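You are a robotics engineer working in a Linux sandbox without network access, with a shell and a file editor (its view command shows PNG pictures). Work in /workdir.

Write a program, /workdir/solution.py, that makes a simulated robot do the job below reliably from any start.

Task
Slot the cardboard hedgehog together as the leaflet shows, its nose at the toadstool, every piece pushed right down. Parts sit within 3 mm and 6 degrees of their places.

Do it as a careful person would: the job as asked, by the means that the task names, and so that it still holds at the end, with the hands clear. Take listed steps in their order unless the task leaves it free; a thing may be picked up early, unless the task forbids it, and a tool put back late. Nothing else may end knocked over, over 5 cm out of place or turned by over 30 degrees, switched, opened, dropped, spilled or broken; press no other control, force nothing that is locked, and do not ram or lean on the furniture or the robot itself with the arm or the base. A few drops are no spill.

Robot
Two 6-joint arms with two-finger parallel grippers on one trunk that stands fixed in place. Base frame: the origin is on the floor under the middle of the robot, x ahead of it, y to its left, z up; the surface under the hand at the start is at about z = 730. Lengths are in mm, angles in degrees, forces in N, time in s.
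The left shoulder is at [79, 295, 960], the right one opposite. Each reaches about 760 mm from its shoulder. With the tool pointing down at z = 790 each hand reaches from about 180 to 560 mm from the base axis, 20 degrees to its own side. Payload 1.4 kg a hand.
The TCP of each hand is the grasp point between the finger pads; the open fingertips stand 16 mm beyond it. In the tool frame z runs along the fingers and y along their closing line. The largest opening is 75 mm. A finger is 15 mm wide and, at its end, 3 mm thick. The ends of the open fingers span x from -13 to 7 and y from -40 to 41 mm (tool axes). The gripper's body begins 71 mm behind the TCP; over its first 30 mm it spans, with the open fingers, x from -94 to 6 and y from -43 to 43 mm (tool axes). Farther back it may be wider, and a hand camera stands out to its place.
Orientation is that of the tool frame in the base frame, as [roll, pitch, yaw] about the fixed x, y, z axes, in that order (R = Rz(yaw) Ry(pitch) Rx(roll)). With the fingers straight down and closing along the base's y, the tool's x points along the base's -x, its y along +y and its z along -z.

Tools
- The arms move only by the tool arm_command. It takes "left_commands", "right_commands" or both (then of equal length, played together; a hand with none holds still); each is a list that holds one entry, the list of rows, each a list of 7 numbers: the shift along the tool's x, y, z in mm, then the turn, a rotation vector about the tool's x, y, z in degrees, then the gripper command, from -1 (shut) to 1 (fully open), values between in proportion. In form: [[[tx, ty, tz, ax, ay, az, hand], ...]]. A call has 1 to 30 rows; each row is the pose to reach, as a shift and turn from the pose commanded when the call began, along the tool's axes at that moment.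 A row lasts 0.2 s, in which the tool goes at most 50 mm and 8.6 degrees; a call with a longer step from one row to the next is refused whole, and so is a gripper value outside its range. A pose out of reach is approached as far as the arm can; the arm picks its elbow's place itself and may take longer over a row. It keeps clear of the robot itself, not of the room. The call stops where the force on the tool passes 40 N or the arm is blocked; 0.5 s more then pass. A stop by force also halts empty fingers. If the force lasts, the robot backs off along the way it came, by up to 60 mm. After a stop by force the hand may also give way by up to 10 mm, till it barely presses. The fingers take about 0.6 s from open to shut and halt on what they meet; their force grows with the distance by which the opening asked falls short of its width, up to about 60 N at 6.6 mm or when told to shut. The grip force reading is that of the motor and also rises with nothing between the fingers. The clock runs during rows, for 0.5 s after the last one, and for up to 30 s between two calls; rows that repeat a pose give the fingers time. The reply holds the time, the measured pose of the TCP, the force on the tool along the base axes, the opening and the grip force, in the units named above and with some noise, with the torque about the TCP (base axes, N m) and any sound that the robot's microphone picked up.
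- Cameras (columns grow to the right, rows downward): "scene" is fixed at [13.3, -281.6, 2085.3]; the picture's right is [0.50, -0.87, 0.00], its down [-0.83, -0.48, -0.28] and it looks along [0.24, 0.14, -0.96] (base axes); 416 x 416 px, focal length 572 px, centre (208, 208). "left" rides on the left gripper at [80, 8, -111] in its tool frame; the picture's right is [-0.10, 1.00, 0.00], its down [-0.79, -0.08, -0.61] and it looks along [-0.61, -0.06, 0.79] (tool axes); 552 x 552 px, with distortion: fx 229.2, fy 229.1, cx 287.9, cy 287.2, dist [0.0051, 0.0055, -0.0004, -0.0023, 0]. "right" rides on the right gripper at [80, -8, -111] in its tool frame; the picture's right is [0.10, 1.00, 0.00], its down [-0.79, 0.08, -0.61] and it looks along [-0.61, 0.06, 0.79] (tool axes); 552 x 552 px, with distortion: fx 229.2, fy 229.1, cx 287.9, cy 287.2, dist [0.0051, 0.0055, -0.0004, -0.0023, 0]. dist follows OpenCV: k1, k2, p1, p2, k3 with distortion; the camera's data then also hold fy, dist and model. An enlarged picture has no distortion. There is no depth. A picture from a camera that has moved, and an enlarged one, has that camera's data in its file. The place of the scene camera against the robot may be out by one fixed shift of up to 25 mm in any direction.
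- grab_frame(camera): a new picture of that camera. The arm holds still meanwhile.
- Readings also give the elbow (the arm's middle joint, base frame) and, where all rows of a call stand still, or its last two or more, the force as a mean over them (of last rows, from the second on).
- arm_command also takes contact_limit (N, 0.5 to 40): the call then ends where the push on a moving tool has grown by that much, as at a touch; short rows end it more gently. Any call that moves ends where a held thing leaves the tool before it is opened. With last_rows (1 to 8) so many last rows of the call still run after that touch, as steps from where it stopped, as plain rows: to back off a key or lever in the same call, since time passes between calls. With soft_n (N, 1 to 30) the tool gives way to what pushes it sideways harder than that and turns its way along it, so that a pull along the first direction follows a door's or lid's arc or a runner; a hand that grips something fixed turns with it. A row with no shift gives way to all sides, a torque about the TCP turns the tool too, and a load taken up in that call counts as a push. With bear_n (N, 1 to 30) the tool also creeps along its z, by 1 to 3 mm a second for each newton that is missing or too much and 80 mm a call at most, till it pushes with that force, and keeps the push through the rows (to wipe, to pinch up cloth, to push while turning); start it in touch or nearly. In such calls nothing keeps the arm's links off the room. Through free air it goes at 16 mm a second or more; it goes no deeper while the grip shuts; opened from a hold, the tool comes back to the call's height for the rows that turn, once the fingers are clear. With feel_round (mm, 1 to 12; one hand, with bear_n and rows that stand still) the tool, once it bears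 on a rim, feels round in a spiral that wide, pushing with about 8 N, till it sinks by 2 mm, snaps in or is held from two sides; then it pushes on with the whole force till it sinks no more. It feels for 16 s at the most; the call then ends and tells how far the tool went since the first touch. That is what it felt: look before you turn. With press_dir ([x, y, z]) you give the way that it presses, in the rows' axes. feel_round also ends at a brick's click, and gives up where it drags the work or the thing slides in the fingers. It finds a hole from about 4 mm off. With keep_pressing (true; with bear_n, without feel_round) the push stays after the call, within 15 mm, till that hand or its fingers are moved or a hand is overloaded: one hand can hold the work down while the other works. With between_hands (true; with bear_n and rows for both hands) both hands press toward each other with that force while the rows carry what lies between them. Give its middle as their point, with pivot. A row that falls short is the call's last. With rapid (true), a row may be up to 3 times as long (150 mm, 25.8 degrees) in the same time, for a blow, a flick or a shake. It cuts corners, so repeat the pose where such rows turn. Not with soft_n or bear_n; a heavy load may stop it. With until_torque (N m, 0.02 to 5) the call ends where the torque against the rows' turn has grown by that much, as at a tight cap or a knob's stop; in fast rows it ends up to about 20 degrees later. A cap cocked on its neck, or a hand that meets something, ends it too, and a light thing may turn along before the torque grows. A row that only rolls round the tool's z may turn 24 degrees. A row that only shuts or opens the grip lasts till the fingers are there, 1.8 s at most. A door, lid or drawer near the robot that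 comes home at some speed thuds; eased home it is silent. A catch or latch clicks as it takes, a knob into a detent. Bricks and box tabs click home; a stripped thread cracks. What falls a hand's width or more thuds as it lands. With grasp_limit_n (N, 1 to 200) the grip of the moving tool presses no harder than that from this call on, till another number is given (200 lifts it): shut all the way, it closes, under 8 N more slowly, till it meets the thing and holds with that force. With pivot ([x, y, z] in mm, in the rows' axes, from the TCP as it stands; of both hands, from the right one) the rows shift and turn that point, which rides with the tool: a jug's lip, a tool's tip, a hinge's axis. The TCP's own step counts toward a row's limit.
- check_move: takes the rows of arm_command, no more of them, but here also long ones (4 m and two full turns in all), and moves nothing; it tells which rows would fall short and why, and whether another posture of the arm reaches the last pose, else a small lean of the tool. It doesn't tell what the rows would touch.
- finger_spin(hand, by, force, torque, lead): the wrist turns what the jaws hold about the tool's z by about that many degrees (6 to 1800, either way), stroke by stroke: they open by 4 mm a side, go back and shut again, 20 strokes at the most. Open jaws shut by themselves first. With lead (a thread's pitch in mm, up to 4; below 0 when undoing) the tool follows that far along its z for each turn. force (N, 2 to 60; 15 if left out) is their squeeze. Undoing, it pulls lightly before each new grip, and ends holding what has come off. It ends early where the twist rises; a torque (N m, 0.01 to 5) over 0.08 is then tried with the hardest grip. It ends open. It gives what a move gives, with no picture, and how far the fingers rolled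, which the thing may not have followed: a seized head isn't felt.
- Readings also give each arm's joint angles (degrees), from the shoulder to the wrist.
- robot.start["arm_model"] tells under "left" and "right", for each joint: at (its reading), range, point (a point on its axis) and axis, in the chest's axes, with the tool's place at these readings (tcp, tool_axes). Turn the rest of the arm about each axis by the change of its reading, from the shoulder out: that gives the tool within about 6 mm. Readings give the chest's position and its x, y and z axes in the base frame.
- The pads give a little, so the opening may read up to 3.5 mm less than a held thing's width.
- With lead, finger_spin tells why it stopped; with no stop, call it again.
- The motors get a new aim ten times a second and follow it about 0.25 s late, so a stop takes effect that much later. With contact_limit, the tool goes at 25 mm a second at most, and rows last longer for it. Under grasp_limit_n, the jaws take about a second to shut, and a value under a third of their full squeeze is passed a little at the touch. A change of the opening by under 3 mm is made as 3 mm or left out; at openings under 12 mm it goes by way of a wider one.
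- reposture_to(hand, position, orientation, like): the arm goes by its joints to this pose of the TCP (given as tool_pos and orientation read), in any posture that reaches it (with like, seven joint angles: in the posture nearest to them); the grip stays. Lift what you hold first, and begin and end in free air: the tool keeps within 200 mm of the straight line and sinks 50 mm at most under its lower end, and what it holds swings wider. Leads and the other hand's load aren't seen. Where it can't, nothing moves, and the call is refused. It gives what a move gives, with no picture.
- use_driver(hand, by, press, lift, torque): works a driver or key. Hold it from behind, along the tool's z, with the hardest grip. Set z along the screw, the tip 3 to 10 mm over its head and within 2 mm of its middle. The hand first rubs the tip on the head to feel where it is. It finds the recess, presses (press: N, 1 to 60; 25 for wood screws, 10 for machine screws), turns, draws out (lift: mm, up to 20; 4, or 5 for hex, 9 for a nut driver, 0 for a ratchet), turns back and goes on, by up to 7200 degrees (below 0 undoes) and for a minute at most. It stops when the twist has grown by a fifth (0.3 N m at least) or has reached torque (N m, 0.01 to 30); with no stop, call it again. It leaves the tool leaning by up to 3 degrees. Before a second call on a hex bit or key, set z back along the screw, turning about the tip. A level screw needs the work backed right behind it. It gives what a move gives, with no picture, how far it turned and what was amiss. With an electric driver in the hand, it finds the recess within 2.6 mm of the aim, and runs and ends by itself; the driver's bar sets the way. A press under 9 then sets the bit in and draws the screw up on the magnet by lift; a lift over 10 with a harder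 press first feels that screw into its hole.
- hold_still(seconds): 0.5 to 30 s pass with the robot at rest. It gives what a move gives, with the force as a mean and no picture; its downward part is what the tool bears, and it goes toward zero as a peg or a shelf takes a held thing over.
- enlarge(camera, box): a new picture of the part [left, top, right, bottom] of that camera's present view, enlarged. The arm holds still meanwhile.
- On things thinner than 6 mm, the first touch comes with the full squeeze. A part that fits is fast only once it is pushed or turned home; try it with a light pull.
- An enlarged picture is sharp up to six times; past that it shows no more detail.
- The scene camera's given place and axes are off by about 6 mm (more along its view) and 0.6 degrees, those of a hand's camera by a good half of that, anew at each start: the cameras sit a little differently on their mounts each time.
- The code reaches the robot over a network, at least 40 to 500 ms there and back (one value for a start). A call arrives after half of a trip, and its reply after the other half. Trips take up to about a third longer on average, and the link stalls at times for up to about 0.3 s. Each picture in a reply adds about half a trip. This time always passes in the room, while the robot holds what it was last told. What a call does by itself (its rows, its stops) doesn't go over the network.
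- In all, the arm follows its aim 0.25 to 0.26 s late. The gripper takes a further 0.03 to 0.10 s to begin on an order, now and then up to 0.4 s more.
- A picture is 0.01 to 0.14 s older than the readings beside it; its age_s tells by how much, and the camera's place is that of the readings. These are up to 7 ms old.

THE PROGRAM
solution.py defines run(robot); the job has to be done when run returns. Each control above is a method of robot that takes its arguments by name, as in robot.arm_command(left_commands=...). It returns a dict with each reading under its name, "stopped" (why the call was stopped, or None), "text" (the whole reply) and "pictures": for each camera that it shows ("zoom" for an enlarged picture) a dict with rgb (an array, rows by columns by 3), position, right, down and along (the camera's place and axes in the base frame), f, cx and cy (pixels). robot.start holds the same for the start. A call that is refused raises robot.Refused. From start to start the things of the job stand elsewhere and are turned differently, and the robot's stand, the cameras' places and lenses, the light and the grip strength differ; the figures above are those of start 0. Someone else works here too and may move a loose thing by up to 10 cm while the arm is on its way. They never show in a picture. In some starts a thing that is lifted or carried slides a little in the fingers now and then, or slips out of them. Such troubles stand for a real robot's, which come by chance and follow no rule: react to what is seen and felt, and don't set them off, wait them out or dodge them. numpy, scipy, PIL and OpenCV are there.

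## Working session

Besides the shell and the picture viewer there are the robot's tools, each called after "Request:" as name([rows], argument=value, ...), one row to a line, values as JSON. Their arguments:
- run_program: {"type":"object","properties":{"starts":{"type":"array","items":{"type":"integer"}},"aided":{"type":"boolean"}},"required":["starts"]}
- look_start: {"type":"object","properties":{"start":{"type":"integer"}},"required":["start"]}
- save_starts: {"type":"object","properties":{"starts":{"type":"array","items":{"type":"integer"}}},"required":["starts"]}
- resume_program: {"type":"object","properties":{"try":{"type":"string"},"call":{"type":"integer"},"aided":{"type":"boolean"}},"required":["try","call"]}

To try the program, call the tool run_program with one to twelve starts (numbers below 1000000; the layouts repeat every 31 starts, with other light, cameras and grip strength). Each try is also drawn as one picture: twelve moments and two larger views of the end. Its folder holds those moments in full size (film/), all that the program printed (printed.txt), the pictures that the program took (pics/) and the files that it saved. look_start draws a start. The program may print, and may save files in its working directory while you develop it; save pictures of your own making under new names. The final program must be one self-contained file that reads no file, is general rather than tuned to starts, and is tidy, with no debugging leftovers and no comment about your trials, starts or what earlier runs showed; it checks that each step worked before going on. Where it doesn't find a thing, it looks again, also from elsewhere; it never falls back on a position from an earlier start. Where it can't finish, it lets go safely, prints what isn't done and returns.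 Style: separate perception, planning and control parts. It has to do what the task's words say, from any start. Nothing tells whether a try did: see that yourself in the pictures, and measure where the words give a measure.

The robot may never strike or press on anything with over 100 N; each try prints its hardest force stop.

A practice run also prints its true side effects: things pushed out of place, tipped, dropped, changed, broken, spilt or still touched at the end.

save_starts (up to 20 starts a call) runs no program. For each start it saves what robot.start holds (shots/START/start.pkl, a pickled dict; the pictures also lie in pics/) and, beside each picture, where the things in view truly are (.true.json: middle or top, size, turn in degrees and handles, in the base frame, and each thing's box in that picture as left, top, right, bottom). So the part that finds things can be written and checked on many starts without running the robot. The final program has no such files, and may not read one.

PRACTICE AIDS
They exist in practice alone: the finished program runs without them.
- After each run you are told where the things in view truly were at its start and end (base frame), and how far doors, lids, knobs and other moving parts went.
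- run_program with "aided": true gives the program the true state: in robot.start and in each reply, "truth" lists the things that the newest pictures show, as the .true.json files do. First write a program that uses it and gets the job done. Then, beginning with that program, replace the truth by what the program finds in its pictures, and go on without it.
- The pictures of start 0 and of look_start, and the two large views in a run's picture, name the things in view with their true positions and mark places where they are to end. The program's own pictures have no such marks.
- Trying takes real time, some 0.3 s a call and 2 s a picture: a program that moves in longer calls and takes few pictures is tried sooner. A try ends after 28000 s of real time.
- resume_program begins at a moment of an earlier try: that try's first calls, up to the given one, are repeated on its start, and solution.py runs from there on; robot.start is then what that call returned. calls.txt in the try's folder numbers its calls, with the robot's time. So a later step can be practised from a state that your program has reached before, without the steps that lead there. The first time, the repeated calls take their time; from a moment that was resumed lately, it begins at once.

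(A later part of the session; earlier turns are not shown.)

```bash
cd /workdir; cat dev/c1_geom.py dev/c2_kit.py
```

```text
"""Slots the cardboard hedgehog together on its plinth, in the order of the leaflet.

The hand cameras find their own poses from the mat's grid and the plinth's edges, which also calibrates
the arms, and they find the pieces by their outlines. For each piece one arm carries while the other
watches: the piece is measured in the fingers, lined up, lowered into its slots, and checked once it is free.

Lengths are in mm, angles in degrees, forces in N. Poses are 4x4 matrices in the kit frame: its
origin lies on the mat under the middle of the plinth, y points to the nose and z up.
"""
from collections import namedtuple
from contextlib import suppress
from itertools import permutations, product

import cv2
import numpy as np
from scipy.ndimage import gaussian_filter1d
from scipy.optimize import linear_sum_assignment
from scipy.spatial.transform import Rotation

# ======================================================================================
# Geometry
# ======================================================================================


def turn(vector):
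    """The rotation matrix of a rotation vector."""
    return cv2.Rodrigues(np.radians(np.asarray(vector, float)))[0]


def turn_of(matrix):
    """The rotation vector of a rotation matrix, or of each in a stack."""
    return Rotation.from_matrix(matrix.reshape(-1, 3, 3)).as_rotvec(degrees=True).reshape(matrix.shape[:-1])


def pose(position=(0, 0, 0), rotation=(0, 0, 0)):
    """A pose from a position and a rotation vector or matrix."""
    rotation = np.asarray(rotation, float)
    result = np.eye(4)
    result[:3, :3] = turn(rotation) if rotation.ndim == 1 else rotation
    result[:3, 3] = position
    return result


def squared_up(matrix):
    """The rotation nearest to a matrix of rounded numbers."""
    u, _, v = np.linalg.svd(np.asarray(matrix, float))
    return u @ v


def inverse(a):
    return pose(-a[:3, :3].T @ a[:3, 3], a[:3, :3].T)


def carry(a, points):
    """Points taken from a pose's frame to the outer one; a stack of poses gives a stack of point sets."""
    shift = a[:3, 3] if a.ndim == 2 else a[..., None, :3, 3]
    return np.asarray(points, float) @ np.swapaxes(a[..., :3, :3], -1, -2) + shift


def nudged(a, step):
    """The pose shifted and turned about its own origin, along the outer frame's axes."""
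    return pose(a[:3, 3] + step[:3], turn(step[3:]) @ a[:3, :3])


def raised(a, height):
    return pose((0, 0, height)) @ a


def gap(a, b):
    """The step with which nudged() takes a to b; either may be a stack of poses."""
    rotation = b[..., :3, :3] @ np.swapaxes(a[..., :3, :3], -1, -2)
    return np.concatenate([b[..., :3, 3] - a[..., :3, 3], turn_of(rotation)], -1)


def between(a, b, share):
    return nudged(a, gap(a, b) * share)


def same_spot(a, b):
    return np.linalg.norm(a[:3, 3] - b[:3, 3]) < 20


def samples(a, b, spacing, margin):
    """Points along the line from a to b, and its direction at each."""
    a, b = np.asarray(a, float), np.asarray(b, float)
    length = np.linalg.norm(b - a)
    margin = min(margin, 0.35 * length)
    count = max(1, round((length - 2 * margin) / spacing))
    along = margin + (np.arange(count) + 0.5) / count * (length - 2 * margin)
    direction = (b - a) / length
    return a + along[:, None] * direction, np.tile(direction, (count, 1))


def joined(parts):
    return tuple(np.concatenate(column) for column in zip(*parts))


def loop_samples(corners, spacing, margin):
    return joined([samples(a, b, spacing, margin) for a, b in zip(corners, np.roll(corners, -1, 0))])


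def rectangle(x, y, half_x, half_y, z):
    return np.array([[x - half_x, y - half_y, z], [x + half_x, y - half_y, z],
                     [x + half_x, y + half_y, z], [x - half_x, y + half_y, z]], float)


class Chain:
    """The kinematics of one arm in the base frame. Joint angles and poses may come in stacks."""

    def __init__(self, start, side):
        model = start["arm_model"][side]
        self.used = [i for i, axis in enumerate(model["axis"]) if np.linalg.norm(axis) > 0.5]
        chest = pose(start["chest position"], squared_up(np.transpose(start["chest axes"])))
        self.home = np.array(model["at"])[self.used]
        self.limits = np.array(model["range"])[self.used]
        self.tool = chest @ pose(model["tcp"], squared_up(np.transpose(model["tool_axes"])))
        self.points = carry(chest, np.array(model["point"])[self.used])
        axes = np.array(model["axis"])[self.used] @ chest[:3, :3].T
        self.axes = axes / np.linalg.norm(axes, axis=1)[:, None]
        self.twists = np.zeros((6, 4, 4))
        for twist, axis, point in zip(self.twists, self.axes, self.points):
            twist[:3, :3], twist[:3, 3] = np.cross(np.eye(3), axis), np.cross(point, axis)

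    def links(self, joints):
        """The tool's pose, and each joint's axis and a point on it."""
        angles = np.radians(joints - self.home)[..., None, None]
        motions = np.eye(4) + np.sin(angles) * self.twists + (1 - np.cos(angles)) * (self.twists @ self.twists)
        for k in range(1, 6):
            motions[..., k, :, :] = motions[..., k - 1, :, :] @ motions[..., k, :, :]
        axes = (motions[..., :3, :3] @ self.axes[..., None])[..., 0]
        points = (motions[..., :3, :3] @ self.points[..., None])[..., 0] + motions[..., :3, 3]
        return motions[..., 5, :, :] @ self.tool, axes, points

    def forward(self, joints):
        """The tool's pose, and how it moves for a degree of each joint."""
        tool, axes, points = self.links(joints)
        shifts = np.radians(np.cross(axes, tool[..., None, :3, 3] - points))
        return tool, np.swapaxes(np.concatenate([shifts, axes], -1), -1, -2)

    def solve(self, goal, joints, limits):
        """The joint angles within limits that come nearest to a pose, and by how much they miss it."""
        weight = np.array([1, 1, 1, 3, 3, 3.0])
        joints = np.broadcast_to(joints, goal.shape[:-2] + (6,))
        for _ in range(25):
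            tool, jacobian = self.forward(joints)
            miss = gap(tool, goal) * weight
            if np.abs(miss).max() < 0.005:
                break
            jacobian = jacobian * weight[:, None]
            pull = (miss[..., None, :] @ jacobian)[..., 0, :]
            stuck = ((joints <= limits[:, 0]) & (pull < 0)) | ((joints >= limits[:, 1]) & (pull > 0))
            damping = np.eye(6) * (0.02 + 1e4 * stuck[..., None])
            step = np.linalg.solve(np.swapaxes(jacobian, -1, -2) @ jacobian + damping, pull[..., None])[..., 0]
            step *= 20 / np.maximum(np.abs(step).max(-1, keepdims=True), 20)
            joints = np.clip(joints + step, limits[:, 0], limits[:, 1])
        return joints, np.abs(miss).max(-1)
# ======================================================================================
# The kit: shapes of the pieces and where the leaflet puts them
# ======================================================================================

CARD = 5.0
PLINTH_TOP = 18.0
RIB_SLOTS = [80.5 - 23 * k for k in range(9)]
LEG_SLOTS = [46.0, -69.0]
NOSE_SLOT = 124.0
FLANK_SIDE = 11.0
TOADSTOOL_SLOT = (-46.0, 112.0)
FINGER_FACE = 6.5
FINGER_OUTLINE = [(1.0, 12.3), (2.3, 12.3), (7.3, -14.5), (17.9, -40)]


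class Slab:
    """A flat shape: an outline in its x-z plane, counter-clockwise, with a thickness along its y."""

    def __init__(self, outline, thickness=CARD):
        self.outline = np.array(outline, float)
        self.half = thickness / 2
        (left, bottom), (right, top) = self.outline.min(0), self.outline.max(0)
        self.low, self.high = np.array([left, -self.half, bottom]), np.array([right, self.half, top])
        self._corner = np.array([left, bottom]) - 15
        mask = np.zeros(np.ceil([2 * (top - bottom) + 60, 2 * (right - left) + 60]).astype(int), np.uint8)
        cv2.fillPoly(mask, [np.round((self.outline - self._corner) * 32).astype(np.int32)], 1, shift=4)
        outside, inside = (cv2.distanceTransform(part, cv2.DIST_L2, 5) for part in (1 - mask, mask))
        self._distance = (outside - inside) / 2

    def beside(self, points):
        """How far points lie outside the outline (negative inside), exact up to 15 mm."""
        return read_at(self._distance, (points[..., ::2] - self._corner) * 2)

    def distance(self, points):
        return np.maximum(self.beside(points), np.abs(points[..., 1]) - self.half)

    def rim_points(self, spacing):
        """Points around the outline, in the middle plane."""
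        corners = np.insert(self.outline, 1, 0, axis=1)
        return np.r_[corners, loop_samples(corners, spacing, 0)[0]]

    def face_points(self, spacing, margin):
        """A lattice of points in the middle plane, at least 'margin' inside the outline."""
        x, z = np.meshgrid(np.arange(self.low[0], self.high[0], spacing), np.arange(self.low[2], self.high[2], spacing))
        points = np.stack([x.ravel(), 0 * x.ravel(), z.ravel()], 1)
        return points[self.beside(points) < -margin]


def block(length, thickness, height):
    return Slab([(-length / 2, 0), (length / 2, 0), (length / 2, height), (-length / 2, height)], thickness)


def slot(x, mouth, end):
    """The corners of a slot with a flared mouth, for an outline that runs counter-clockwise."""
    way = np.sign(end - mouth)
    side = [(5.0, mouth), (2.8, mouth + 4.2 * way), (2.8, end)]
    return [(x - way * dx, z) for dx, z in side] + [(x + way * dx, z) for dx, z in side[::-1]]


def mirrored(half):
    return list(half) + [(-x, z) for x, z in half[::-1] if x > 0]


def arc(x, z, radius, angles):
    return [(x + radius * np.cos(a), z + radius * np.sin(a)) for a in np.radians(angles)]


def rib(radius, notch=()):
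    spines = [arc(0, 4, radius - 11 * (k % 2), [10 * k])[0] for k in range(9)]
    return Slab(mirrored(slot(FLANK_SIDE, 0, 16) + [(radius - 10, 0)] + spines + list(notch or [(0, radius - 7)])))


SHAPES = {
    "leg arch": Slab(mirrored([(10, 26), (16, 11), (20, 11), (20, 3.5), (22.2, 0), (37.8, 0), (40, 3.5), (40, 11),
                               (44, 11), (42, 33), (26, 57)] + slot(FLANK_SIDE, 57, 45))),
    "flank": Slab([(-104, 0)] + slot(LEG_SLOTS[1], 0, 12) + slot(LEG_SLOTS[0], 0, 12) + [(100, 0), (134, 16), (134, 26)]
                  + slot(NOSE_SLOT, 26, 18) + [(110, 26), (90, 46)] + [c for y in RIB_SLOTS for c in slot(y, 46, 32)]
                  + [(-111, 46), (-120, 36), (-120, 14)]),
    "brown rib": rib(74, notch=[(2.8, 69), (2.8, 57)]),
    "red rib": rib(66),
    "orange rib": rib(58),
    "yellow rib": rib(50),
    "nose": Slab(mirrored(slot(FLANK_SIDE, 0, 11) + [(20, 0), (22, 15), (17, 29), (7, 35)])),
    "ears": Slab(mirrored(slot(FLANK_SIDE, 0, 14) + [(24, 0), (28, 22)] + arc(21, 41, 10, np.linspace(-80, 188, 13)))),
    "toadstool": Slab(mirrored([(4.4, 0), (7, 3.5), (7, 11), (9, 11), (6, 33)]
                               + arc(0, 33, 19, range(0, 76, 15)) + [(0, 52)])),
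    "apple": Slab(mirrored(slot(11.5, 0, 10) + [(21, 0), (21, 6)]
                           + [(28 * x, 27 + 30 * z) for x, z in arc(0, 0, 1, range(-30, 76, 15))]
                           + [(2, 56), (2, 66)])),
}
COLOURS = {"leg arch": (119, 102, 73), "flank": (92, 84, 62), "brown rib": (66, 50, 35), "red rib": (96, 36, 29),
           "orange rib": (123, 71, 29), "yellow rib": (93, 75, 23), "nose": (40, 40, 37), "ears": (102, 65, 68),
           "toadstool": (100, 48, 41), "apple": (41, 66, 34)}

PLINTH = block(130, 270, PLINTH_TOP)
PLINTH_COLOUR = (102, 172, 82)
PLINTH_EDGES = joined([loop_samples(rectangle(0, 0, 65, 135, PLINTH_TOP), 3.5, 10),
                       loop_samples(rectangle(*TOADSTOOL_SLOT, 2.8, 7.25, PLINTH_TOP)[::-1], 2.2, 1.3)]
                      + [loop_samples(rectangle(x, y, 10.25, 2.8, PLINTH_TOP)[::-1], 2.2, 1.3)
                         for x in (-30, 30) for y in LEG_SLOTS])
MAT = np.array([(-206, -336), (86, 336)])
MESH = 20
GRID = joined([samples((x, y, 0.2), (x + dx, y + dy, 0.2), 5.5, 2) for x in range(-260, 141, MESH)
               for y in range(-400, 401, MESH) for dx, dy in ((MESH, 0), (0, MESH))])


def unblocked(eye, points, blockers, margin):
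    """Which points the eye sees past the blockers, (slab, pose) pairs grown by a margin."""
    free = np.ones(len(points), bool)
    for slab, place in blockers:
        back = inverse(place)
        origin = carry(back, eye)
        rays = carry(back, points) - origin
        rays[np.abs(rays) < 1e-9] = 1e-9
        grown = np.array([margin, max(margin, 0.2 - slab.half), margin])
        a, b = (slab.low - grown - origin) / rays, (slab.high + grown - origin) / rays
        enter, leave = np.maximum(np.minimum(a, b).max(1), 0), np.minimum(np.maximum(a, b).min(1), 1)
        hit = np.flatnonzero((leave > enter) & free)
        if len(hit):
            shares = enter[hit, None] + (leave - enter)[hit, None] * np.linspace(0, 1, 16)
            free[hit] = slab.beside(origin + shares[..., None] * rays[hit, None]).min(1) > margin
    return free


def hand_parts(hand, opening):
    """The gripper as slabs: layers of the two wedge-shaped fingers, and the body."""
    parts = [(slab, hand @ pose((0, sign * (opening / 2 + y), 0))) for slab, y in FINGER_LAYERS for sign in (1, -1)]
    return parts + [(HAND_BODY, hand)]


def finger_layer(inner, outer, tip):
    return Slab([(7, -72), (7, tip), (tip - 22, tip), (-62, -40), (-62, -72)], outer - inner), (inner + outer) / 2


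FINGER_LAYERS = [finger_layer(0, 4, 16), finger_layer(4, 7.5, 4), finger_layer(7.5, 13, -13),
                 finger_layer(13, 21, -26), finger_layer(21, 33, -40)]
HAND_BODY = Slab([(8, -135), (8, -66), (-94, -66), (-94, -135)], 104)
HAND_CAMERA = Slab([(104, -150), (104, -94), (8, -94), (8, -150)], 64)
DECK = (block(344, 1000, 372), pose((0, 0, 500)))  # The robot's own deck, in the base frame.


def hand_points(opening):
    """Points all over the fingers, the gripper's body and the camera."""
    points = []
    for z in np.arange(16, -70, -4.0):
        outer = np.interp(-z, [-16, 9, 19, 31, 45, 70], [3, 7, 12, 18, 27, 36])
        for x in np.linspace(max(z - 22, -62), 7, 4 + int(16 - z) // 6):
            points += [(x, sign * (opening / 2 + y), z) for sign in (1, -1) for y in (0, outer)]
    for slab in (HAND_BODY, HAND_CAMERA):
        lattice = np.stack(np.meshgrid(*np.linspace(slab.low, slab.high, 8).T), -1).reshape(-1, 3)
        points += list(lattice[((lattice == slab.low) | (lattice == slab.high)).any(1)])
    return np.array(points)


HOLDER_HEIGHT = 13.0
HOLDER_LENGTHS = {"leg arch": 80, "flank": 180, "nose": 37, "ears": 43, "toadstool": 20, "apple": 40}
HOLDERS = {name: block(HOLDER_LENGTHS.get(name, 60), 18, HOLDER_HEIGHT) for name in SHAPES}

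Seat = namedtuple("Seat", "name pose depth")


def seat(name, x, y, z, depth, yaw=0):
    """A piece's place in the hedgehog, and how deep it has to be pushed down to get there."""
    return Seat(name, pose((x, y, z), (0, 0, yaw)), depth)


def overhang(place):
    """Which way along its own y a place on the flanks lies beyond the legs: 1, -1, or 0 if it is between them."""
    return round(place[1, 1]) * np.sign(place[1, 3] - np.clip(place[1, 3], *sorted(LEG_SLOTS)))


LEAFLET = ([[seat("leg arch", 0, y, 7, 11) for y in LEG_SLOTS],
            [seat("flank", x, 0, 40, 24, 90) for x in (FLANK_SIDE, -FLANK_SIDE)]]
           + [[seat(colour + " rib", 0, RIB_SLOTS[k], 56, 30) for k in (4 - out, 5 + out)]
              for out, colour in enumerate(("brown", "red", "orange", "yellow"))]
           + [[seat("nose", 0, NOSE_SLOT, 47, 19)], [seat("ears", 0, RIB_SLOTS[0], 58, 28)],
              [seat("toadstool", *TOADSTOOL_SLOT, 7, 11, 90)], [seat("apple", 0, -23, 103, 26, 90)]])
```

```bash
cd /workdir; cat dev/c3_see.py
```

```text
# ======================================================================================
# Perception
# ======================================================================================


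class View:
    """A picture with its lens; 'pose' is where the camera stood in the kit frame."""

    def __init__(self, picture):
        self.rgb = np.asarray(picture["rgb"], np.float32)
        axes = np.transpose([picture["right"], picture["down"], picture["along"]])
        self.reported = pose(picture["position"], squared_up(axes))
        self.pose = self.reported
        self.focal = np.array([picture["f"], picture.get("fy", picture["f"])])
        self.centre = np.array([picture["cx"], picture["cy"]]) - 0.5
        self.distortion = np.array(picture.get("dist", np.zeros(5)), float)
        self.size = np.array(self.rgb.shape[1::-1])
        self.smooth = cv2.GaussianBlur(self.rgb, (0, 0), 1.2)

    def tint(self, gains):
        self.rgb, self.smooth = self.rgb * gains, self.smooth * gains

    def project(self, points, camera=None):
        """The pixels of points, and whether they lie in front of the lens."""
        local = carry(inverse(self.pose if camera is None else camera), points)
        depth = np.maximum(local[..., 2], 1.0)
        x, y = local[..., 0] / depth, local[..., 1] / depth
        k1, k2, p1, p2, k3 = self.distortion
        r2 = np.minimum(x * x + y * y, 6.0)
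        radial = 1 + r2 * (k1 + r2 * (k2 + r2 * k3))
        bent = np.stack([x * radial + 2 * p1 * x * y + p2 * (r2 + 2 * x * x),
                         y * radial + p1 * (r2 + 2 * y * y) + 2 * p2 * x * y], -1)
        return bent * self.focal + self.centre, (local[..., 2] > 20) & (r2 < 4.5)

    def inside(self, pixels, margin):
        return ((pixels > margin) & (pixels < self.size - 1 - margin)).all(-1)

    def colours(self, points, sharp=False):
        """The colours at points; black for those out of view."""
        pixels, ahead = self.project(points.reshape(-1, 3))
        colours = read_at(self.rgb if sharp else self.smooth, pixels) * (ahead & self.inside(pixels, 0))[:, None]
        return colours.reshape(points.shape)


def read_at(image, pixels):
    """The image's values at an array of pixels."""
    flat = np.asarray(pixels, np.float32).reshape(-1, 2)
    grid = np.zeros((len(flat) // 256 + 1, 256, 2), np.float32)
    grid.reshape(-1, 2)[:len(flat)] = flat
    values = cv2.remap(image, grid, None, cv2.INTER_LINEAR, borderMode=cv2.BORDER_REPLICATE)
    return values.reshape(-1, *image.shape[2:])[:len(flat)].reshape(pixels.shape[:-1] + image.shape[2:])


class Probes:
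    """Colour profiles across projected edge samples; their offsets grow towards the edge's left."""
    PAD = 10

    def __init__(self, view, points, directions, reach, along=2):
        pixels, ahead = view.project(points)
        tangent = view.project(points + 0.1 * directions)[0] - pixels
        tangent /= np.linalg.norm(tangent, axis=1)[:, None] + 1e-9
        self.index = np.flatnonzero(ahead & view.inside(pixels, reach + 3))
        self.points, self.pixels, tangent = points[self.index], pixels[self.index], tangent[self.index]
        self.normal = tangent[:, ::-1] * [1, -1]
        half = int(np.ceil(2 * reach)) + self.PAD
        self.offsets = np.arange(-half, half + 1) / 2
        across = self.pixels[:, None] + self.offsets[:, None] * self.normal[:, None]
        self.colours = np.mean([read_at(view.rgb, across + k * tangent[:, None]) for k in range(-along, along + 1)], 0)

    @staticmethod
    def slope(profiles):
        return 2 * gaussian_filter1d(profiles, 2.0, axis=1, order=1, mode="nearest")

    def best(self, score, peak):
        """The pixel of each profile's highest score, centred on the top of 'peak' there, and that score."""
        rows = np.arange(len(score))
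        at = score[:, self.PAD:-self.PAD].argmax(1) + self.PAD
        strength = np.where((at > self.PAD) & (at < len(self.offsets) - self.PAD - 1), score[rows, at], 0)
        for _ in range(2):
            at = at + np.stack([peak[rows, at + k] for k in (-1, 0, 1)]).argmax(0) - 1
        before, top, after = (peak[rows, at + k] for k in (-1, 0, 1))
        fine = np.clip(0.5 * (before - after) / np.minimum(before - 2 * top + after, -1e-9), -1, 1)
        return self.pixels + (self.offsets[at] + 0.5 * fine)[:, None] * self.normal, strength

    def steps(self):
        """Steps from dark to bright."""
        green = self.colours[..., 1]
        slope = self.slope(green) / (green.mean(1, keepdims=True) + 15)
        return self.best(slope, slope)

    def lines(self):
        """Thin bright lines."""
        bright = self.colours.sum(2)
        slope = self.slope(bright) / (bright.mean(1, keepdims=True) + 20)
        ridge = -2 * np.gradient(slope, axis=1)
        return self.best(ridge - 0.5 * np.abs(slope), ridge)

    def borders(self, colour, shading):
        """Places where a material of this colour ends; 'shading' weighs a change of brightness."""
        change = self.slope(self.colours) / (0.5 * (colour + self.colours.mean(1, keepdims=True)) + 15)
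        change = colour_size(change, shading)
        member = likeness(self.colours, colour, shading)
        return self.best((np.roll(member, -5, 1) - np.roll(member, 5, 1)) * np.sqrt(change), change)


def colour_size(change, shading):
    """The size of a relative change of colour, with the change of brightness weighted apart."""
    level = change.mean(-1)
    return np.sqrt(((change - level[..., None]) ** 2).sum(-1) + (shading * level) ** 2)


def likeness(colours, colour, shading):
    """From 1 for the same material down to 0."""
    return np.exp(-0.5 * (colour_size(np.log((colours + 15) / (colour + 15)), shading) / 0.16) ** 2)


def robust_fit(residuals, count, scale, spread, start=None, rounds=5):
    """Gauss-Newton with a Cauchy loss of the given scale, held to zero by priors of the given spread.
    Gives the parameters, the residuals and the parameters' covariance."""
    x = np.zeros(count) if start is None else np.array(start, float)
    prior = np.diag(1 / np.square(spread)) if np.ndim(spread) == 1 else np.linalg.inv(spread)
    r = residuals(x)
    jacobian = np.stack([(residuals(x + 0.01 * unit) - r) / 0.01 for unit in np.eye(count)], 1)
    for _ in range(rounds):
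        weighted = jacobian.T / (1 + (r / scale) ** 2) / scale ** 2
        information = weighted @ jacobian + prior
        x = x - np.linalg.solve(information, weighted @ r + prior @ x)
        r = residuals(x)
    return x, r, np.linalg.inv(information)


def is_plinth(rgb):
    red, green, blue = np.moveaxis(rgb, -1, 0)
    return (green > 1.2 * red) & (green > 1.45 * blue) & (green > 45)


def is_mat(rgb):
    red, green, blue = np.moveaxis(rgb, -1, 0)
    return (green > 1.1 * red) & (blue > 0.85 * red) & (green < 1.6 * blue) & (green > 20)


def is_ground(rgb):
    return is_plinth(rgb) | is_mat(rgb)


Fix = namedtuple("Fix", "camera plinth spread rim_count grid_count rim_agreement grid_agreement")


def slid(place, step):
    """A pose shifted by step[:2] on the mat and turned by step[2]."""
    return nudged(place, np.array([step[0], step[1], 0, 0, 0, step[2]]))


def level(place):
    """The pose on the mat that is nearest to a pose."""
    return slid(np.eye(4), [*place[:2, 3], np.degrees(np.arctan2(place[1, 0], place[0, 0]))])


def lattice(low, high, spacing, z):
    """Points in rows and columns on a level plane."""
    x, y = np.meshgrid(np.arange(low[0], high[0], spacing), np.arange(low[1], high[1], spacing))
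    return np.stack([x, y, np.full_like(x, z, float)], -1)


def patches(mask, points):
    """For each connected patch of a mask over a lattice: the pose of its long axis, its length and its width."""
    count, labels = cv2.connectedComponents(mask.astype(np.uint8))
    for label in range(1, count):
        middle, sides, angle = cv2.minAreaRect(points[labels == label, :2].astype(np.float32))
        yield pose((*middle, 0), (0, 0, angle if sides[0] > sides[1] else angle + 90)), max(sides), min(sides)


def spot_plinth(view, near):
    """The rough pose at which the plinth covers most green and least mat, turned as little as may be from 'near'."""
    points = lattice(near[:2, 3] - 400, near[:2, 3] + 400, 4, PLINTH_TOP)
    colours = view.colours(points)
    evidence = is_plinth(colours).astype(np.float32) - is_mat(colours)
    offsets, found = lattice((-152, -152), (153, 153), 4, 0), []
    for yaw in range(-90, 90, 4):
        rotation = turn((0, 0, yaw)) @ near[:3, :3]
        footprint = (np.abs(offsets @ rotation) <= PLINTH.high).all(-1).astype(np.float32)
        score = cv2.filter2D(evidence, -1, footprint / footprint.sum(), borderType=cv2.BORDER_CONSTANT)
        score -= np.linalg.norm(points - near[:3, 3], axis=-1) / 5000 + abs(yaw) / 3000
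        found.append((score.max(), pose(points.reshape(-1, 3)[score.argmax()] * (1, 1, 0), rotation)))
    return max(found, key=lambda entry: entry[0])[1]


def white_balance(view):
    """The gains that undo a camera's colour cast, from a view whose pose is given from the bare plinth."""
    colours = view.colours(lattice((-50, -110), (50, 110), 5, PLINTH_TOP))
    return np.float32(PLINTH_COLOUR / np.median(colours[is_plinth(colours)], axis=0))


def grid_crossing(view):
    """The crossing of the mat's lines that lies nearest to the origin."""
    points = lattice((-160, -200), (100, 200), 0.5, 0)
    colours = view.colours(points, sharp=True)
    bright = np.log(colours.sum(-1) + 30).astype(np.float32)
    on_mat = cv2.erode(is_mat(view.colours(points)).astype(np.uint8), np.ones((15, 15)))
    lines = (bright - cv2.GaussianBlur(bright, (0, 0), 5)) * on_mat
    phases = [lines.sum(axis).reshape(-1, 2 * MESH).sum(0).argmax() / 2 for axis in (0, 1)]
    return (np.array(phases) + MESH / 2) % MESH - MESH / 2


def agreement(directions, fitting):
    """The share of edge samples that fit, in the direction where it is worse. A few samples count for little."""
    along_x = np.abs(directions[:, 0]) > 0.5
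    return min((fitting[part].sum() + 6) / (part.sum() + 6) for part in (along_x, ~along_x))


def fit_camera(view, guess, doubt, plinth, spread, blockers, use_grid=True):
    """Fits a view's pose to the mat's grid and the plinth's edges, and the plinth's pose along with it.
    The guess may be out by 'doubt' mm on the mat, the plinth by the standard errors 'spread' (x, y, turn)."""
    view.pose, eye = guess, guess[:3, 3]
    rim = [a[unblocked(eye, carry(plinth, PLINTH_EDGES[0]), blockers, 2.0 + min(spread[0], 1))] for a in PLINTH_EDGES]
    distance = np.linalg.norm(GRID[0] - eye, axis=1)
    line_spacing = view.focal[0] * MESH * eye[2] / distance / np.linalg.norm(np.cross(GRID[0] - eye, GRID[1]), axis=1)
    near = (distance < min(1.7 * view.focal[0], 520)) & (line_spacing > 7) & use_grid
    near[near] = unblocked(eye, GRID[0][near], [*blockers, (PLINTH, plinth)], 2.5)
    grid = [a[near] for a in GRID]
    to_pixels = view.focal[0] / max(eye[2], 150)
    reaches = [r for r in (30, 18, 10, 6, 3.5) if r < 1.6 * doubt + 3 * spread[0]] + [2.2, 1.3]
    priors = np.r_[np.array([1, 1, 1, 0.25, 0.25, 0.25]) * max(doubt, 2) / 3, spread]
    step = np.zeros(9)
    for reach in reaches:
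        place = slid(plinth, step[6:])
        edges = Probes(view, carry(place, rim[0]), rim[1] @ place[:3, :3].T, max(reach * to_pixels, 2))
        found, strength = edges.steps()
        on_rim = (strength > 0.035) & is_plinth(read_at(view.smooth, found + 3 * edges.normal))
        rim_points, seen = rim[0][edges.index][on_rim], [(found[on_rim], edges.normal[on_rim])]
        wanted = slice(None) if min(reach, doubt) < 7 else slice(0)
        lines = Probes(view, grid[0][wanted], grid[1][wanted], max(min(reach, doubt, 6) * to_pixels, 2))
        found, strength = lines.lines()
        on_mat = np.all([is_mat(read_at(view.smooth, found + k * lines.normal)) for k in (-2, 2)], 0)
        on_grid = (strength > 0.008) & on_mat
        found, normal = joined(seen + [(found[on_grid], lines.normal[on_grid])])

        def residuals(s):
            points = np.r_[carry(slid(plinth, s[6:]), rim_points), lines.points[on_grid]]
            return ((view.project(points, nudged(guess, s[:6]))[0] - found) * normal).sum(1)

        step, r, covariance = robust_fit(residuals, 9, max(0.3, reach * to_pixels / 7), priors, step)
        view.pose = nudged(guess, step[:6])
    on_rim[on_rim], on_grid[on_grid] = np.split(np.abs(r) < 0.7, [len(rim_points)])
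    bare = on_rim | np.all([is_ground(read_at(view.smooth, edges.pixels + k * edges.normal)) for k in (-7, -3, 3)], 0)
    return Fix(view.pose, slid(plinth, step[6:]), np.sqrt(np.diag(covariance)[6:]), on_rim.sum(), on_grid.sum(),
               agreement(rim[1][edges.index][bare], on_rim[bare]),
               agreement(grid[1][lines.index][on_mat], on_grid[on_mat]))


def is_sound(fix):
    return fix.rim_agreement > 0.6 and fix.grid_agreement > 0.35 and fix.grid_count + 0.7 * fix.rim_count > 30


def camera_by_plinth(view, guess, doubt, plinth):
    """Fits a view's pose to the plinth alone, wherever in the picture that is."""
    view.pose = guess
    camera = plinth @ inverse(spot_plinth(view, plinth)) @ guess
    for reach in (doubt, doubt, 6):
        fix = fit_camera(view, camera, reach, plinth, np.full(3, 0.01), [], use_grid=False)
        camera = fix.camera
    return fix


def locate_camera(view, doubt, plinth, spread, blockers):
    """Finds a view's pose and the plinth's; gives None if the picture doesn't tell them. When the plinth
    is not where it was expected, either the camera is further out than thought or the plinth was moved."""
    guess = view.pose
    fix = fit_camera(view, guess, doubt, plinth, spread, blockers)
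    if not is_sound(fix):
        camera = camera_by_plinth(view, guess, max(doubt, 8), plinth).camera
        moved = level(guess @ inverse(camera) @ plinth)
        others = [fit_camera(view, guess, doubt, moved, np.array([3, 3, 1.0]), blockers)] if doubt < 12 else []
        if np.linalg.norm(gap(guess, camera)[:3]) < 20 + 3 * doubt:
            others.insert(0, fit_camera(view, camera, 3, plinth, spread, blockers))
        LOG('   again', [(f.rim_count, f.grid_count, round(f.rim_agreement, 2), round(f.grid_agreement, 2)) for f in [fix]+others])
        by_grid = fix if doubt < 8 and fix.grid_count > 100 and fix.grid_agreement > 0.6 else None
        better = [f for f in others if is_sound(f) and f.rim_count > fix.rim_count + 20 and f.grid_count > 60]
        fix = better[0] if better else by_grid
    view.pose = fix.camera if fix else guess
    return fix


def finger_edges(opening):
    """Samples on the outer outlines of both fingers, as a hand's own camera sees them."""
    parts = []
    for sign in (1, -1):
        corners = [(FINGER_FACE, sign * (opening / 2 + y), z) for y, z in FINGER_OUTLINE][::sign]
        parts += [samples(a, b, spacing, 0.1 * np.linalg.norm(np.subtract(a, b)))
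                  for a, b, spacing in zip(corners, corners[1:], (0.15, 1.2, 1.2)[::sign])]
    return joined(parts)


def locate_fingers(shots, guess):
    """The hand's pose in its camera's frame, from pictures of the fingers at known openings."""
    step, spread = np.zeros(6), np.array([4, 4, 8, 0.4, 0.4, 0.4])
    for reach in (9, 5, 2.5, 1.2, 0.8):
        seen = []
        for view, opening in shots:
            view.pose = inverse(nudged(guess, step))
            points, directions = finger_edges(opening)
            pixels = reach * view.focal[0] / 145
            probes = Probes(view, points, directions, pixels, along=1)
            found, strength = probes.steps()
            good = strength > 0.03
            seen.append((view, probes.points[good], found[good], probes.normal[good]))
        step, r, _ = robust_fit(
            lambda s: np.concatenate([((view.project(points, inverse(nudged(guess, s)))[0] - found) * normal).sum(1)
                                      for view, points, found, normal in seen]),
            6, max(0.5, pixels / 5), spread, step)
    return nudged(guess, step), np.sum(np.abs(r) < 1.0) / sum(len(finger_edges(w)[0]) for _, w in shots)


def piece_edges(slab, eye, spacing):
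    """The outline samples of a piece as an eye in its frame sees them, the material on their left:
    those that bound its near face, and those that bound its cut edge against the background."""
    near = 1.0 if eye[1] > 0 else -1.0
    corners = np.insert(slab.outline, 1, 0, axis=1)
    ahead = np.roll(corners, -1, 0) - corners
    facing = (np.cross(ahead, (0, -1, 0)) * (eye - corners)).sum(1) > 0
    front, back = np.array([0, near * slab.half, 0]), np.array([0, -near * slab.half, 0])
    face, cut = [], []
    for k, (a, b) in enumerate(zip(corners, corners + ahead)):
        if abs(eye[1]) > slab.half + 2:
            face.append(samples(a + front, b + front, spacing, 0.7))
        elif facing[k]:
            cut.append(samples(b + front, a + front, spacing, 0.7))
        if facing[k]:
            cut.append(samples(a + back, b + back, spacing, 0.7))
        if facing[k] != facing[k - 1] and np.cross(ahead[k - 1], ahead[k])[1] < 0:
            ends = (a + front, a + back) if facing[k] else (a + back, a + front)
            cut.append(samples(*ends, 0.8, 0.8))
    result = []
    for parts in (face, cut):
        points, directions = joined(parts) if parts else (np.zeros((0, 3)), np.zeros((0, 3)))
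        towards = (eye - points) / np.linalg.norm(eye - points, axis=1)[:, None]
        clear = unblocked(eye, points + 1.5 * towards, [(slab, np.eye(4))], -0.3)
        clear &= np.linalg.norm(np.cross(directions, towards), axis=1) > 0.3
        result.append((points[clear], -near * directions[clear]))
    return result


def material_colour(view, points, directions, inset):
    """The typical colour a little way in from edge samples."""
    probes = Probes(view, points, directions, inset, along=0)
    if len(probes.points) < 4:
        return None
    return np.median(read_at(view.smooth, probes.pixels + inset * probes.normal), axis=0)


def locate_piece(slab, sights, guess, spread):
    """Fits a piece's pose to its outline in pictures, given as (view, blockers) pairs. 'spread' tells how
    far it may be from the guess, along and about its own axes through its middle.
    Gives the pose and the share of the expected outline found in each picture."""
    middle = pose((slab.low + slab.high) / 2)

    def placed(s):
        return guess @ middle @ pose(s[:3], s[3:]) @ inverse(middle)

    size = np.linalg.norm(slab.high - slab.low) / 2
    doubt = 2.5 * (max(spread[:3]) + size * np.radians(max(spread[3:])))
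    step = np.zeros(6)
    for reach in [r for r in (16, 10, 6, 3.5, 2.2) if r < doubt] + [1.4, 0.9, 0.9]:
        place, seen, expected = placed(step), [], []
        for number, (view, blockers) in enumerate(sights):
            eye = carry(inverse(place), view.pose[:3, 3])
            distance = np.linalg.norm(eye - middle[:3, 3])
            to_pixels = view.focal[0] / distance
            slant = abs(eye[1]) / distance
            expected.append(0)
            for (points, directions), is_face in zip(piece_edges(slab, eye, max(1.5, 3 / to_pixels)), (True, False)):
                width = 2 * slab.half * np.sqrt(1 - slant ** 2) if not is_face else 30 * slant
                if width * to_pixels < 4 or (not is_face and reach > 4 and slant > 0.3):
                    continue
                world, along = carry(place, points), directions @ place[:3, :3].T
                free = unblocked(view.pose[:3, 3], world, blockers, 1.0)
                colour = material_colour(view, world[free], along[free], min(width / 2, max(3.0, reach)) * to_pixels)
                if colour is None:
                    continue
                pixels = max(2.0, (reach if slant > 0.3 else min(reach, 2.2)) * to_pixels)
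                probes = Probes(view, world[free], along[free], pixels, along=1)
                found, strength = probes.borders(colour, 0.45 if is_face else 0.15)
                good = strength > 0.06
                expected[-1] += len(good)
                weight = 1 / max(0.4, pixels / 5, 0.15 * to_pixels)
                seen.append((view, points[free][probes.index][good], found[good], weight * probes.normal[good], number))
        if sum(len(s[1]) for s in seen) < 10:
            return guess, [0.0] * len(sights)
        step, r, _ = robust_fit(
            lambda s: np.concatenate([((view.project(carry(placed(s), points))[0] - found) * normal).sum(1)
                                      for view, points, found, normal, _ in seen]),
            6, 1.0, np.array(spread, float), step)
    source = np.concatenate([np.full(len(s[1]), s[4]) for s in seen])
    shares = [np.sum(np.abs(r[source == k]) < 2) / max(count, 10) for k, count in enumerate(expected)]
    LOG.last = seen, r
    return placed(step), shares


def find_footprints(views, known):
    """Patches of the mat that no view shows bare, apart from the known things: (pose, length, width) of each."""
    points = lattice((-300, -420), (180, 420), 1, 10)
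    bare = np.zeros(points.shape[:2], bool)
    for view in views:
        colours = view.colours(points)
        mat_colour = np.median(colours[is_mat(colours)], axis=0)
        bare |= is_mat(colours) & (likeness(colours, mat_colour, 0.08) > 0.9)
    bare = cv2.morphologyEx(bare.astype(np.uint8), cv2.MORPH_OPEN, np.ones((3, 3)))
    _, labels, sizes, _ = cv2.connectedComponentsWithStats(bare)
    mat = np.zeros_like(bare)
    cv2.fillConvexPoly(mat, cv2.convexHull(cv2.findNonZero((bare * (sizes[labels, 4] > 3000)).astype(np.uint8))), 1)
    covered = cv2.morphologyEx(cv2.erode(mat, np.ones((9, 9))) & ~bare, cv2.MORPH_OPEN, np.ones((7, 7)))
    return [(place, length, width) for place, length, width in patches(covered, points)
            if 12 < length < 290 and 8 < width < 50
            and all(slab.distance(carry(inverse(at), raised(place, 6)[:3, 3])) > 3 for slab, at in known)]


def outline_scores(name, places, views):
    """How well a piece at each of some nearby places matches the pictures: of its colour inside, of others outside."""
    shape = SHAPES[name]
    points, directions = loop_samples(np.insert(shape.outline, 1, 0, axis=1), 4, 1.5)
    outward = np.cross(directions, (0, -1, 0))
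    usable = points[:, 2] > 0.55 * shape.high[2]
    usable &= (shape.beside(points - 2.5 * outward) < -1.5) & (shape.beside(points + 3 * outward) > 2)
    points, outward = points[usable], outward[usable]
    scores = []
    for view in views:
        eye = carry(inverse(places[len(places) // 2]), view.pose[:3, 3])
        if abs(eye[1]) < 0.15 * np.linalg.norm(eye):
            continue
        near = np.array([0, np.sign(eye[1]) * shape.half, 0])
        beyond = np.where(((eye - points) * outward).sum(1, keepdims=True) > 0, -near, near)
        inside, outside = (view.colours(carry(places, part), sharp=True)
                           for part in (points + near - 2.5 * outward, points + beyond + 3 * outward))
        colour = np.median(inside, axis=1, keepdims=True)
        match = (likeness(inside, colour, 0.3) * (1 - likeness(outside, colour, 0.3)) * outside.any(-1)).mean(1)
        scores.append(match * likeness(colour[:, 0], np.array(COLOURS[name]), 0.15))
    return np.sort(scores + [np.zeros(len(places))] * 3, axis=0)[-3:].mean(0)


def seen_through(name, places, views):
    """For a piece at each of some places, at how many points of its face a picture shows the mat instead."""
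    points = carry(places, SHAPES[name].face_points(3, 1.5))
    return np.any([is_mat(view.colours(points)) for view in views], 0).sum(-1)


def match_piece(name, footprint, views):
    """The score of a piece that stands on a footprint, and its pose there.
    The wrong way round, it would hide mat that the pictures show bare."""
    place, length, width = footprint
    left, right = SHAPES[name].low[0], SHAPES[name].high[0]
    if abs(length - (right - left)) > 35:
        return 0, place
    ways = []
    for yaw in range(0, 180 if left == -right else 360, 180 if length > 1.5 * width else 90):
        standing = place @ pose(rotation=(0, 0, yaw)) @ pose((-(left + right) / 2, 0, 0))
        nearby = np.array([standing @ pose((x, y, 0)) for x in range(-8, 9, 2) for y in (-2, 0, 2)])
        scores = outline_scores(name, nearby, views)
        if left != -right:  # The footprint of a lopsided piece misses its middle.
            standing = nearby[scores.argmax() // 3 * 3 + 1]
        ways.append((scores.max() * np.exp(-seen_through(name, nearby, views).min() / 20), scores.max(), standing))
    return max(ways, key=lambda way: way[0])[1:]


def recognise(names, sights, known, last_seen):
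    """Finds the named pieces standing on the mat, apart from the known things; gives (name, pose) of each,
    and the footprints left over. In doubt a piece is where it was last seen. Its holder tells most exactly
    how it stands."""
    views = [view for view, _ in sights]
    footprints = find_footprints(views, known) if views else []
    table = [{name: match_piece(name, footprint, views) for name in set(names)} for footprint in footprints]
    scores = np.array([[row[name][0] for name in names] for row in table]).reshape(-1, len(names))
    stayed = np.array([[any(seen == name and same_spot(place, row[name][1]) for seen, place in last_seen)
                        for name in names] for row in table]).reshape(scores.shape)
    pairs = zip(*linear_sum_assignment(scores * (1 + 2 * stayed), maximize=True))
    rough = [(names[k], table[i][names[k]][1]) for i, k in pairs if scores[i, k] > 0.12]
    found = []
    for name, place in rough:
        things = known + [(SHAPES[n], p) for n, p in rough] + [(HOLDERS[n], p) for n, p in rough if p is not place]
        spread = [1.5, 1, 0.1, 0.1, 0.1, min(1.5, 60 / HOLDERS[name].high[0])]
        blocked_sights = [(view, things + hands) for view, hands in sights]
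        found.append((name, locate_piece(HOLDERS[name], blocked_sights, place, spread)[0]))
    return found, [spot for spot in footprints if not any(same_spot(spot[0], place) for _, place in found)]


def strangeness(view, blockers, plinth):
    """For the lines of sight to a lattice on the mat: positive where something unknown hides the mat or
    the plinth, negative where they show, and 0 where the picture doesn't tell."""
    eye, grid = view.pose[:3, 3], lattice(*MAT, 2, 0)
    points = grid.reshape(-1, 3)
    colours = view.colours(points)
    on_top = carry(inverse(plinth), points + (eye - points) * PLINTH_TOP / eye[2])
    on_plinth = (np.abs(on_top[:, :2]) < PLINTH.high[:2] - 3).all(1)
    telling = colours.any(1) & (on_plinth | unblocked(eye, points, [(PLINTH, plinth)], 2.5))
    telling[telling] = unblocked(eye, points[telling], blockers, 2.5)
    bare = np.where(on_plinth, is_plinth(colours), is_mat(colours))
    return np.pad(np.float32(telling * (1 - 2.5 * bare)).reshape(grid.shape[:2]), 1)


def stray_poses(shape, sights, plinth):
    """Rough poses in which a piece covers much of what is strange in the pictures, the best first.
    They come from a hundred random searches in ever finer steps."""
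    eyes = np.float32([view.pose[:3, 3] for view, _ in sights])
    images = [strangeness(view, blockers, plinth) for view, blockers in sights]
    body = shape.face_points(np.sqrt(len(shape.face_points(1, 0)) / 70), 0.5)
    middle, random = body.mean(0), np.random.default_rng(0)

    def evidence(points):
        return [read_at(image, (eye[:2] + (points[..., :2] - eye[:2]) * eye[2] / (eye[2] - points[..., 2:])
                                - MAT[0]) / 2 + 1) for eye, image in zip(eyes, images)]

    def scores(centres, turns):
        turns, rays = turns.as_matrix(), eyes[:, None] - centres
        points = np.float32((body - middle) @ np.swapaxes(turns, 1, 2) + centres[:, None])
        slants = np.abs((rays * turns[..., 1]).sum(-1)) / np.linalg.norm(rays, axis=-1)
        return (np.mean(evidence(points), -1) * (slants + 0.15)).sum(0) + 0.2 * np.minimum(points[..., 2].min(1), 0)

    cells = np.concatenate([lattice(*MAT, 5, z) for z in range(2, 150, 5)]).reshape(-1, 3)
    weights = np.maximum(np.sum(evidence(cells), 0, float), 0.01) ** 2
    centres, turns = random.choice(cells, 10000, p=weights / weights.sum()), Rotation.random(10000, random)
    best = np.argsort(-scores(centres, turns))[:100]
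    for reach in np.geomspace(12, 0.7, 24):
        parents, steps = np.repeat(best, 30), random.normal(0, reach, (3000, 6)) * random.integers(0, 2, (3000, 6))
        steps[::30] = 0
        centres = centres[parents] + steps[:, :3]
        turns = turns[parents] * Rotation.from_rotvec(steps[:, 3:] / np.linalg.norm(body.std(0)))
        score = scores(centres, turns)
        best = score.reshape(100, 30).argmax(1) + 30 * np.arange(100)
    return [pose(centres[k], turns[k].as_matrix()) @ pose(-middle) for k in best[np.argsort(-score[best])]]


def find_stray(shape, sights, plinth, last_seen):
    """Finds a piece that may lie anywhere and anyhow. Gives its pose, and the share of its outline in the
    pictures that show it best."""
    rim, guesses = shape.rim_points(10), [last_seen]
    for place in stray_poses(shape, sights, plinth):
        if all(np.abs(shape.distance(carry(inverse(other) @ place, rim))).mean() > 2.5 for other in guesses):
            guesses.append(place)
    sights = [(view, blockers + [(PLINTH, plinth)]) for view, blockers in sights]
    fits = [locate_piece(shape, sights, guess, [2, 2, 2, 3, 3, 3]) for guess in guesses[:10]]
    fits = [(place, np.sort(shares)[-max(len(shares) // 4, 1):].mean()) for place, shares in fits]
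    LOG('strays', [round(f[1],2) for f in fits])
    return max(fits, key=lambda fit: fit[1])
```

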